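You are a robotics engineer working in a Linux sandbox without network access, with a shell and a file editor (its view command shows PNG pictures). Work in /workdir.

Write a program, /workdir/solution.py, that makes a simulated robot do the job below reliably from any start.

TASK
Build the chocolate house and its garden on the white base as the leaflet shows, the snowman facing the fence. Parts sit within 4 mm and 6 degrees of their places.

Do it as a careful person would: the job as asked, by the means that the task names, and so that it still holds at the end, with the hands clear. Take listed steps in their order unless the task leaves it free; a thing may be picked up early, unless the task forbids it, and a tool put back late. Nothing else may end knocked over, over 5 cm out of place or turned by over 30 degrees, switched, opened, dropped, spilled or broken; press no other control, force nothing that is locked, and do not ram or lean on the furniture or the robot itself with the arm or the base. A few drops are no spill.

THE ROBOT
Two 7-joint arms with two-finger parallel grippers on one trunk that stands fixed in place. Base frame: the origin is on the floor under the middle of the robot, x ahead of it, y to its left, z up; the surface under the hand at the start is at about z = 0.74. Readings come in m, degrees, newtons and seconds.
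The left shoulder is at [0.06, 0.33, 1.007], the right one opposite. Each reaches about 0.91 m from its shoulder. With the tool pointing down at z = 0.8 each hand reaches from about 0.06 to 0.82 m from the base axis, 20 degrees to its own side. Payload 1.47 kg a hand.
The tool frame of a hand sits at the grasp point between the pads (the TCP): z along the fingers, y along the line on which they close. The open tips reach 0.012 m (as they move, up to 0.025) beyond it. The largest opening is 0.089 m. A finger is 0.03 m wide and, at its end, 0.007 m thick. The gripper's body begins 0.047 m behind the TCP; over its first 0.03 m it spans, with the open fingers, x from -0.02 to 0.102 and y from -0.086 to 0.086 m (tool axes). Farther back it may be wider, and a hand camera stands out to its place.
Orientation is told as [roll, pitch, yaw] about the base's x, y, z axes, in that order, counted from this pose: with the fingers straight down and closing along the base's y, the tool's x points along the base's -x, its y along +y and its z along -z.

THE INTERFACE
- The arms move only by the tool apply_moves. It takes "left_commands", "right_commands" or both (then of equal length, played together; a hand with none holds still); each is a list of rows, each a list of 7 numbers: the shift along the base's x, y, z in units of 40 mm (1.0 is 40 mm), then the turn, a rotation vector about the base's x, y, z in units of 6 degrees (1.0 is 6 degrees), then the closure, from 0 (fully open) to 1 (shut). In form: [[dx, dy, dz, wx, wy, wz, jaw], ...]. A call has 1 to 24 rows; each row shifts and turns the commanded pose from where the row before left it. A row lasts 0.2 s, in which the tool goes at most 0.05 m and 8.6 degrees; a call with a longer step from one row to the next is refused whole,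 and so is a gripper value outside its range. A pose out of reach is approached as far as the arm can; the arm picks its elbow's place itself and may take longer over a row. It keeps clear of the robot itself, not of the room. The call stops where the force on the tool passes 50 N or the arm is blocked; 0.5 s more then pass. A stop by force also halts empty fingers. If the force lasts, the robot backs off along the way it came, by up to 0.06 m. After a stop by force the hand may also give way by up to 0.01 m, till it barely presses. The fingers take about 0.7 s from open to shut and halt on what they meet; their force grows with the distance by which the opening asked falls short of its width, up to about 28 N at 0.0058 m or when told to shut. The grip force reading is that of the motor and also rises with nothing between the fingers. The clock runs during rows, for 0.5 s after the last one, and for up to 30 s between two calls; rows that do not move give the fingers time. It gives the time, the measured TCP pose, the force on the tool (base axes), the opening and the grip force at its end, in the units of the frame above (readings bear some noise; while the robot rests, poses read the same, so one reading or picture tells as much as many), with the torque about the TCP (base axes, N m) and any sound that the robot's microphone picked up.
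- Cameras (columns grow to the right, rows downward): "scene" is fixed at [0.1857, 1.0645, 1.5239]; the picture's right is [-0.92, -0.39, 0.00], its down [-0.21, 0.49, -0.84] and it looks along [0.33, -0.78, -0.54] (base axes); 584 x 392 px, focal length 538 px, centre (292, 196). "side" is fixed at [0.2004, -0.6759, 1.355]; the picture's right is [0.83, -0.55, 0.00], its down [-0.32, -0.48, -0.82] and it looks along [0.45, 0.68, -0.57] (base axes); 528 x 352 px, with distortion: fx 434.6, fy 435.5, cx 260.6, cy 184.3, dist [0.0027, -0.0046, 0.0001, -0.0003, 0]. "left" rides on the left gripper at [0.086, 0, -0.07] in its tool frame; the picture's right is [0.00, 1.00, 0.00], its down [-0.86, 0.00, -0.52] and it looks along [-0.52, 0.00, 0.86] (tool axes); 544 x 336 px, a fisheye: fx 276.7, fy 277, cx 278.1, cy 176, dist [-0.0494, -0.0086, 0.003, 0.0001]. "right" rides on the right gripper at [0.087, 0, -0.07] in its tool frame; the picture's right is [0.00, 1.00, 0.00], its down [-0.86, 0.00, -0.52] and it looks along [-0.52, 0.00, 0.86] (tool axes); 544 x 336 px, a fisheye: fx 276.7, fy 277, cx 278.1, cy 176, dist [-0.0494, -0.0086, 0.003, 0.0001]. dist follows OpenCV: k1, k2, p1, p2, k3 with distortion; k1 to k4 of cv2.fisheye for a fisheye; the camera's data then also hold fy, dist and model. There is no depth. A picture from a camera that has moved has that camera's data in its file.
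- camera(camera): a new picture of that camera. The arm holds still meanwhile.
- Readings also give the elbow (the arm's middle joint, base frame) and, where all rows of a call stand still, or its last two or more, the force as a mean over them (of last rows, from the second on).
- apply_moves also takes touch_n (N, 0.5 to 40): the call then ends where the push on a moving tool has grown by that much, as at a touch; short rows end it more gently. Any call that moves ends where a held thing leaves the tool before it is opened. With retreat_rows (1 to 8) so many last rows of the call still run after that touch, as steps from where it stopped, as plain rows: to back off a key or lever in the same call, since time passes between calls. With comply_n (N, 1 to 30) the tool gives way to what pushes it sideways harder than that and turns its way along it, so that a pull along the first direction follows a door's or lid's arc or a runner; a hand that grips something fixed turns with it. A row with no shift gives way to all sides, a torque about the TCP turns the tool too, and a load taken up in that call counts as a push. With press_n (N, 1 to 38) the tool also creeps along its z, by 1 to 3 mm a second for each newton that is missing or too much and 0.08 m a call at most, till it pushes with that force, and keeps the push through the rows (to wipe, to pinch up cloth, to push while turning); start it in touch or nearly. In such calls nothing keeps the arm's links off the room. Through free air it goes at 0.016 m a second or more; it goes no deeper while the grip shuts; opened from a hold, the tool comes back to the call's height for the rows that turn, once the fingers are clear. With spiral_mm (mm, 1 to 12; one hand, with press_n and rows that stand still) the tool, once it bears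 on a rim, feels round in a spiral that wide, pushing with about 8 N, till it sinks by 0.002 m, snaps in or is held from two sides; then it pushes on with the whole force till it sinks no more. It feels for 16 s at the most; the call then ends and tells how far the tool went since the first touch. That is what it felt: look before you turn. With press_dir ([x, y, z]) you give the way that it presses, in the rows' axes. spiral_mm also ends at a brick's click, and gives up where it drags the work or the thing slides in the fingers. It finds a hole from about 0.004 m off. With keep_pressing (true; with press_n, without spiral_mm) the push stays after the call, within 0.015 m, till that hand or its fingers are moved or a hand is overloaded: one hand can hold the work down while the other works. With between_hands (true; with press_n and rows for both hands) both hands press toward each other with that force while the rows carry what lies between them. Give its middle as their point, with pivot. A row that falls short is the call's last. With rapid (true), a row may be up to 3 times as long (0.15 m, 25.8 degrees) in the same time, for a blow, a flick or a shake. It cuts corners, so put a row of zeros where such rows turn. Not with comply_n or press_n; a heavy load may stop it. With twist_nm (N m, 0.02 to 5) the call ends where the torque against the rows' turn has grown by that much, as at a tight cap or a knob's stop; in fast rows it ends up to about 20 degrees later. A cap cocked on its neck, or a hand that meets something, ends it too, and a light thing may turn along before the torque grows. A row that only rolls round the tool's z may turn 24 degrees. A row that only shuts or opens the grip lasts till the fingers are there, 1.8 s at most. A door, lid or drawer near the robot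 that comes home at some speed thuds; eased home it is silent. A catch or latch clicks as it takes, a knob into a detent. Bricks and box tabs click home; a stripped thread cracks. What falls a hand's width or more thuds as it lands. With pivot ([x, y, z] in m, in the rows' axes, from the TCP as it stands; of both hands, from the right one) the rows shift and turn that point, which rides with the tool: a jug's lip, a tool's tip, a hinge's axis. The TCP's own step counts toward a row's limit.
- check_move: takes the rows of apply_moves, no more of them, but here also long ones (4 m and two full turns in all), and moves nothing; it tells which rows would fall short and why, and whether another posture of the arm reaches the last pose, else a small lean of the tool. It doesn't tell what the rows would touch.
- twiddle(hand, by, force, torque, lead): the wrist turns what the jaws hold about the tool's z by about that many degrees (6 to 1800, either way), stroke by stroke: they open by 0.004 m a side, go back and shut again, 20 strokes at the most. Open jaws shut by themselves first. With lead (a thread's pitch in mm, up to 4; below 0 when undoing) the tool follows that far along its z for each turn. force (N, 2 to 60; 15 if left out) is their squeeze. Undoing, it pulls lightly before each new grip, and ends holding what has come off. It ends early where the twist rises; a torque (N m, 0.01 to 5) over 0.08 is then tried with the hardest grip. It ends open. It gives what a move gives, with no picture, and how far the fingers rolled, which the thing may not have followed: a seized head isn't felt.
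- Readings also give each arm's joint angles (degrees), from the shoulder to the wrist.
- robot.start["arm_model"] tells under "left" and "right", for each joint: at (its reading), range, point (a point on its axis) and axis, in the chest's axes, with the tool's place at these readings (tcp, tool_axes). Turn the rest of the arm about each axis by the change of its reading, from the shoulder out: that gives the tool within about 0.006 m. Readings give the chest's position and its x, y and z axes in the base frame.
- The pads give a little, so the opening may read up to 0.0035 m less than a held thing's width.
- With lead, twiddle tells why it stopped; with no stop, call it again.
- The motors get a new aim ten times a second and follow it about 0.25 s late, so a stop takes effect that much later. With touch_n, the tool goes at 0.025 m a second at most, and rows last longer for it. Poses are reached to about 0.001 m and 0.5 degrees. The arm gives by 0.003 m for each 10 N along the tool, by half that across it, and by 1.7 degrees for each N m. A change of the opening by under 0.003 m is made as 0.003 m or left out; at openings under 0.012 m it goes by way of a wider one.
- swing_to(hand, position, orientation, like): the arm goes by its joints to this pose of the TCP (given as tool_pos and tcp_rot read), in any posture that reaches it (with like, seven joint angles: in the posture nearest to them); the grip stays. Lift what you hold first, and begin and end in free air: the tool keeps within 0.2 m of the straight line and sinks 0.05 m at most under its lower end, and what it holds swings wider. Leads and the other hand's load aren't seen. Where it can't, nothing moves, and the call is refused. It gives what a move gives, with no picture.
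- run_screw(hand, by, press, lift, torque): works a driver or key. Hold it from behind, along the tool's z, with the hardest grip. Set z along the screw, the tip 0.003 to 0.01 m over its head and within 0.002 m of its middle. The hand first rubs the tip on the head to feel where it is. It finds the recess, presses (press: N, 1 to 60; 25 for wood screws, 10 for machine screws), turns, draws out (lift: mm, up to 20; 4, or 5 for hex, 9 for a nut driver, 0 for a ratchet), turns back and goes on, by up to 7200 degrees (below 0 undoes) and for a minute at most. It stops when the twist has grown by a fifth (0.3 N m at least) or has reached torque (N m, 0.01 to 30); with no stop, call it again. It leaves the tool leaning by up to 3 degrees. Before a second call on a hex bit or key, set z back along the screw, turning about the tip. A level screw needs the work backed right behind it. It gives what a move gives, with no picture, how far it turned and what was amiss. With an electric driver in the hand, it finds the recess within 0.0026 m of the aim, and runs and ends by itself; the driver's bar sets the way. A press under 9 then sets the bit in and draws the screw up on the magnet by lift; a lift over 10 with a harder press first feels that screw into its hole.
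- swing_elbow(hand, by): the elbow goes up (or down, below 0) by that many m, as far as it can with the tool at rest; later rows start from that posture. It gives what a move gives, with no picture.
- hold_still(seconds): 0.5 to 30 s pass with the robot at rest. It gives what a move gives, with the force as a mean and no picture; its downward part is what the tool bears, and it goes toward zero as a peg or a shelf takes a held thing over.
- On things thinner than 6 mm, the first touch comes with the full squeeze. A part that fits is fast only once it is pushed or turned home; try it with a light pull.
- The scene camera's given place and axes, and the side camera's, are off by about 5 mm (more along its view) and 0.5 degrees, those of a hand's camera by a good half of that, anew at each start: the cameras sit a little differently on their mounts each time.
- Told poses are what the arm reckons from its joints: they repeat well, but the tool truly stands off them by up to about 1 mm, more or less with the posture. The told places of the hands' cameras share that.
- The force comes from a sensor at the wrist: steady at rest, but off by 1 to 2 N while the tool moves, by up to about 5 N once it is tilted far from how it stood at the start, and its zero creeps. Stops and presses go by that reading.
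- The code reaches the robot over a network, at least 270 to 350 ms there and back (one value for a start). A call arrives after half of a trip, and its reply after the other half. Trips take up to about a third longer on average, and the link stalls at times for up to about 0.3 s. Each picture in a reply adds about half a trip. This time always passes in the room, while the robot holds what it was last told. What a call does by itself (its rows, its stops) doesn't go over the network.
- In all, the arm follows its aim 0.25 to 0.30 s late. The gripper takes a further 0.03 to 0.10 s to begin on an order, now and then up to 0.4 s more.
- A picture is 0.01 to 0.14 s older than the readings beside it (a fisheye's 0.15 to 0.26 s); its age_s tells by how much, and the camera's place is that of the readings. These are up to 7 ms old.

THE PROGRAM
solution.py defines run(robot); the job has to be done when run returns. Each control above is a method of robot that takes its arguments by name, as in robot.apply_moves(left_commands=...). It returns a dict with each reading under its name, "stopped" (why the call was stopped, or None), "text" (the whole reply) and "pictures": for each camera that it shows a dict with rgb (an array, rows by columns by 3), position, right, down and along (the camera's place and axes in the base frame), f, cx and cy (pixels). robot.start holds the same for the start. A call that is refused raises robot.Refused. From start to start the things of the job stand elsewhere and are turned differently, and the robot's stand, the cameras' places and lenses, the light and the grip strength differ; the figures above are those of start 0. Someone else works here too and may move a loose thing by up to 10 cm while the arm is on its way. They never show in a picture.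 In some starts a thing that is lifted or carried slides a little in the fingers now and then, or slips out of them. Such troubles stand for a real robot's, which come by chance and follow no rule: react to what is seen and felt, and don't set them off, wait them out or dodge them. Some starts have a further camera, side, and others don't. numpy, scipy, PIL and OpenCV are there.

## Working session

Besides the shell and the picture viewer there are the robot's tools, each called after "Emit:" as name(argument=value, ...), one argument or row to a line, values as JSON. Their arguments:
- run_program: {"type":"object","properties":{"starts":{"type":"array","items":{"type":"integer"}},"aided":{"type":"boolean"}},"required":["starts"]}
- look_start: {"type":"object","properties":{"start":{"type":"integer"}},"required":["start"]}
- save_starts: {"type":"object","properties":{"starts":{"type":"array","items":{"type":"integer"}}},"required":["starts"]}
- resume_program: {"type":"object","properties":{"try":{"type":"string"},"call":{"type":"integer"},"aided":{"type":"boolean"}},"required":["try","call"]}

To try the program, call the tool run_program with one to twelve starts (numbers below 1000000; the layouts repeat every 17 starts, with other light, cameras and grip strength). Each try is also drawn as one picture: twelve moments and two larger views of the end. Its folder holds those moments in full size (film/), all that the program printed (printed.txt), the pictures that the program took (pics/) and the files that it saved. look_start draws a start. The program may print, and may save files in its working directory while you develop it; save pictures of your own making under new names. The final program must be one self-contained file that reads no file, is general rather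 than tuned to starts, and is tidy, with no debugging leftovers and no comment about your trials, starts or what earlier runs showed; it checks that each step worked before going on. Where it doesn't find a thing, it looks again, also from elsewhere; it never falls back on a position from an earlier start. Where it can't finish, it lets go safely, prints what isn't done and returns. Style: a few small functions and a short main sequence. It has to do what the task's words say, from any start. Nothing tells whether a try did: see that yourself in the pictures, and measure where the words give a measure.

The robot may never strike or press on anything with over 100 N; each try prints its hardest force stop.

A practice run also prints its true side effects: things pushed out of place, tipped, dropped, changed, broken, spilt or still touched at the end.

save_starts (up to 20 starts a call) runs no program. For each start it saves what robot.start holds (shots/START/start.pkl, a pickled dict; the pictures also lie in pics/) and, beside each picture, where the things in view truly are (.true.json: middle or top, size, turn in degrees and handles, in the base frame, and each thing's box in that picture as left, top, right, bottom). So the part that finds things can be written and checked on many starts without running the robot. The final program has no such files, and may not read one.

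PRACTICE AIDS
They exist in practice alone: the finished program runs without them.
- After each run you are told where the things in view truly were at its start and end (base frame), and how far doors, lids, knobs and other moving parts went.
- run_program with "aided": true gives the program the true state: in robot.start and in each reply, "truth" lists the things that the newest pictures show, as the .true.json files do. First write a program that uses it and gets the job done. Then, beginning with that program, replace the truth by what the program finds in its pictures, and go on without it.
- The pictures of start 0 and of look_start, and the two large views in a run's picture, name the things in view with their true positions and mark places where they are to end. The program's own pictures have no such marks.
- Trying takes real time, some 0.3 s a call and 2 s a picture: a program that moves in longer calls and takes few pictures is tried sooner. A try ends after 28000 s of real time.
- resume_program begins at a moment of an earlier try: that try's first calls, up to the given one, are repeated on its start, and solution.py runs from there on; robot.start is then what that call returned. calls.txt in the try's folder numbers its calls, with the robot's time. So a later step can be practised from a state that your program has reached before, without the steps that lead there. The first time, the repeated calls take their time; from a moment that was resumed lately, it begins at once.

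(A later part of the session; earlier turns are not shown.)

View /workdir/v/grips.png

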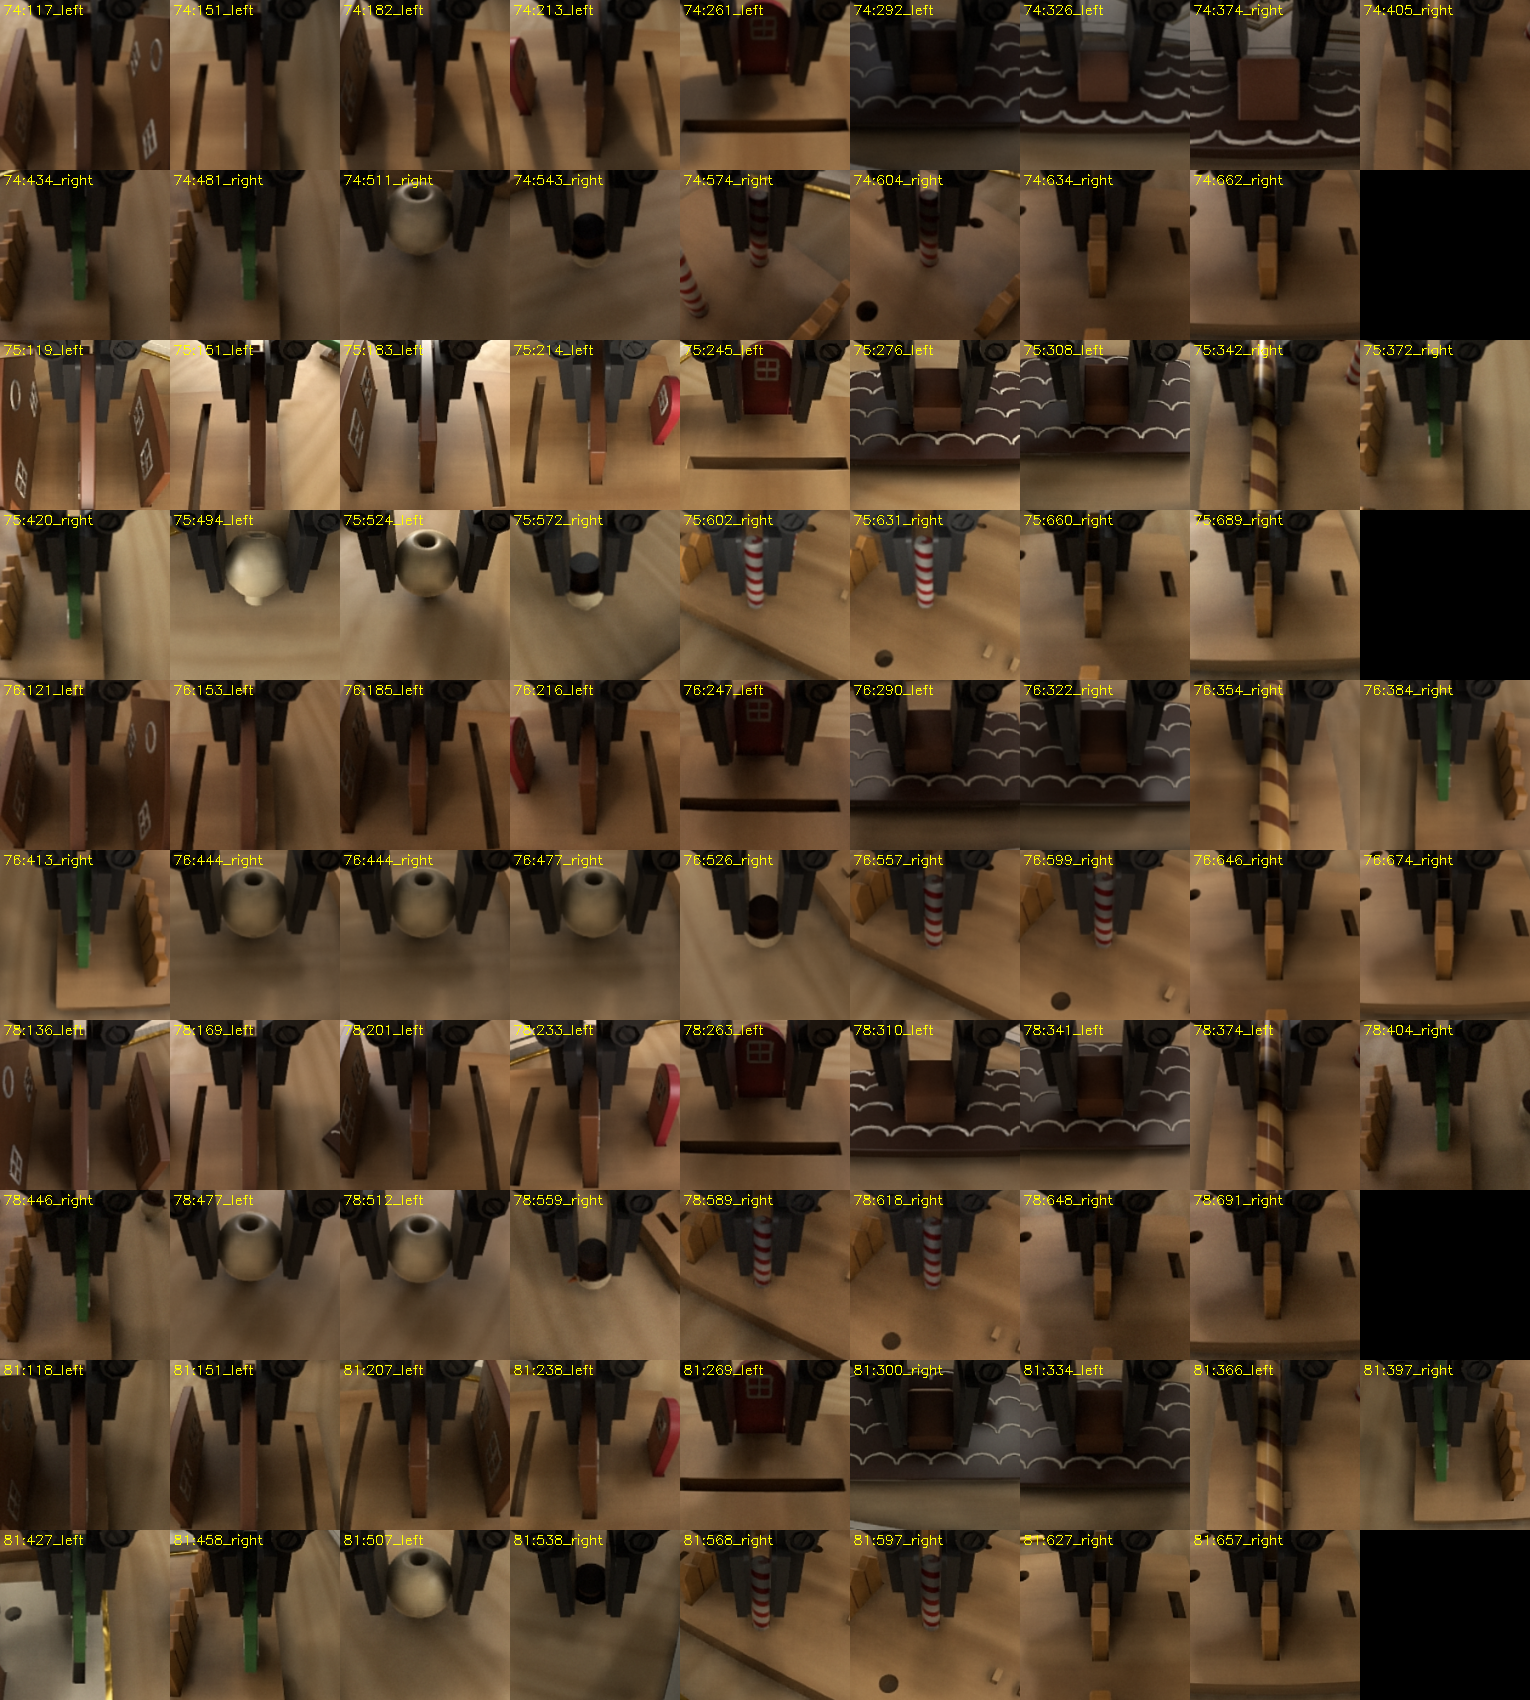

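```bash
cd /workdir; cat > dev/seq.py <<'E'
import sys,glob,cv2,numpy as np
rows=[]
for s,lo,hi in [(74,326,374),(75,494,524),(76,444,477),(78,477,512),(81,397,427)]:
    fs=sorted(glob.glob(f'/workdir/runs/038_start{s}/pics/*.png'),key=lambda p:int(p.split('/')[-1].split('_')[0]))
    fs=[f for f in fs if lo<=int(f.split('/')[-1].split('_')[0])<=hi]
    ims=[]
    for f in fs[:12]:
        im=np.ascontiguousarray(cv2.resize(cv2.imread(f)[::-1,::-1],(272,168),interpolation=cv2.INTER_AREA)); cv2.putText(im,f"{s}:{f.split('/')[-1][:-4]}",(3,14),0,.45,(0,255,255),1); ims.append(im)
    while len(ims)<12: ims.append(ims[0]*0)
    rows+=[np.hstack(ims[:6]),np.hstack(ims[6:])]
cv2.imwrite('/workdir/v/seq.png',np.vstack(rows))
E
python3 dev/seq.py
```

```text
(no output)
```

View /workdir/v/seq.png

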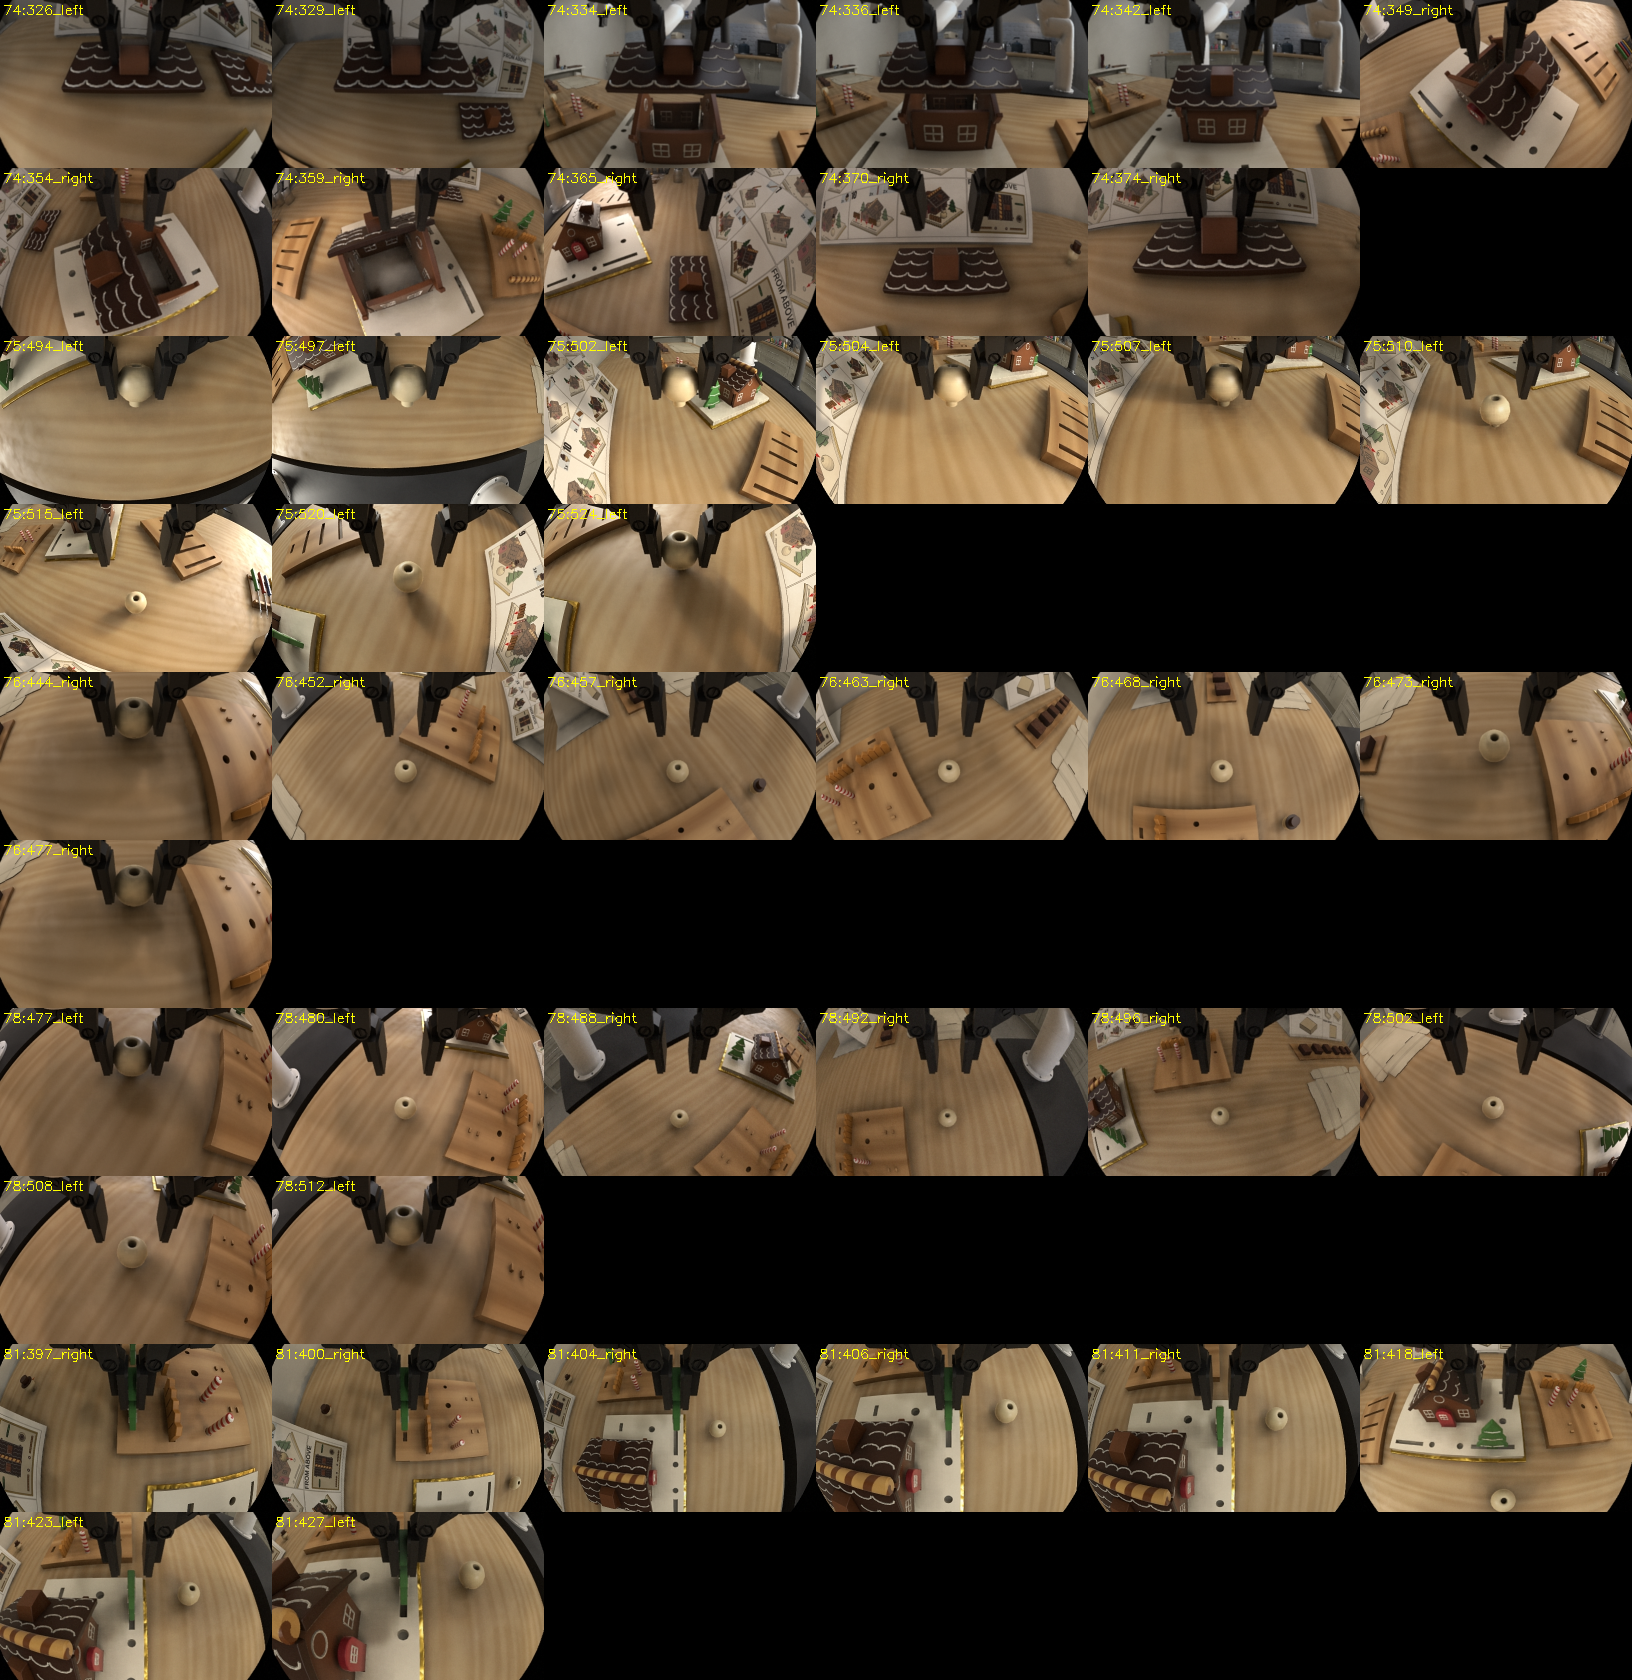

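```bash
cd /workdir; sed -i 's/\[(74,326,374).*\]:/[(74,292,326),(75,440,494)]:/' dev/seq.py; python3 dev/seq.py; md5sum solution.py; grep -nE "open\(|pickle|imread|np\.load|truth|imwrite" solution.py | head
```

```text
a232eeee9b3dc1734a78c6d15c6bbd48  solution.py
```

View /workdir/v/seq.png

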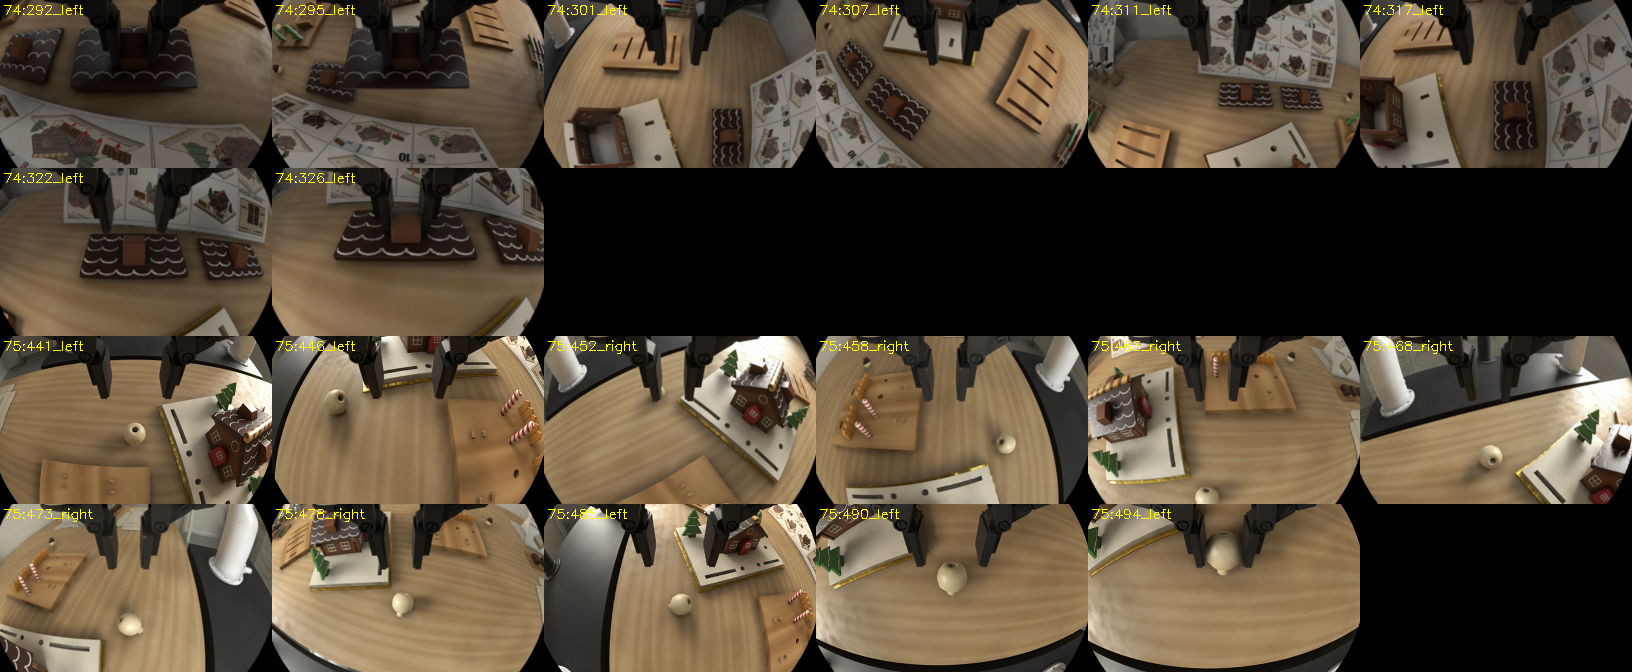

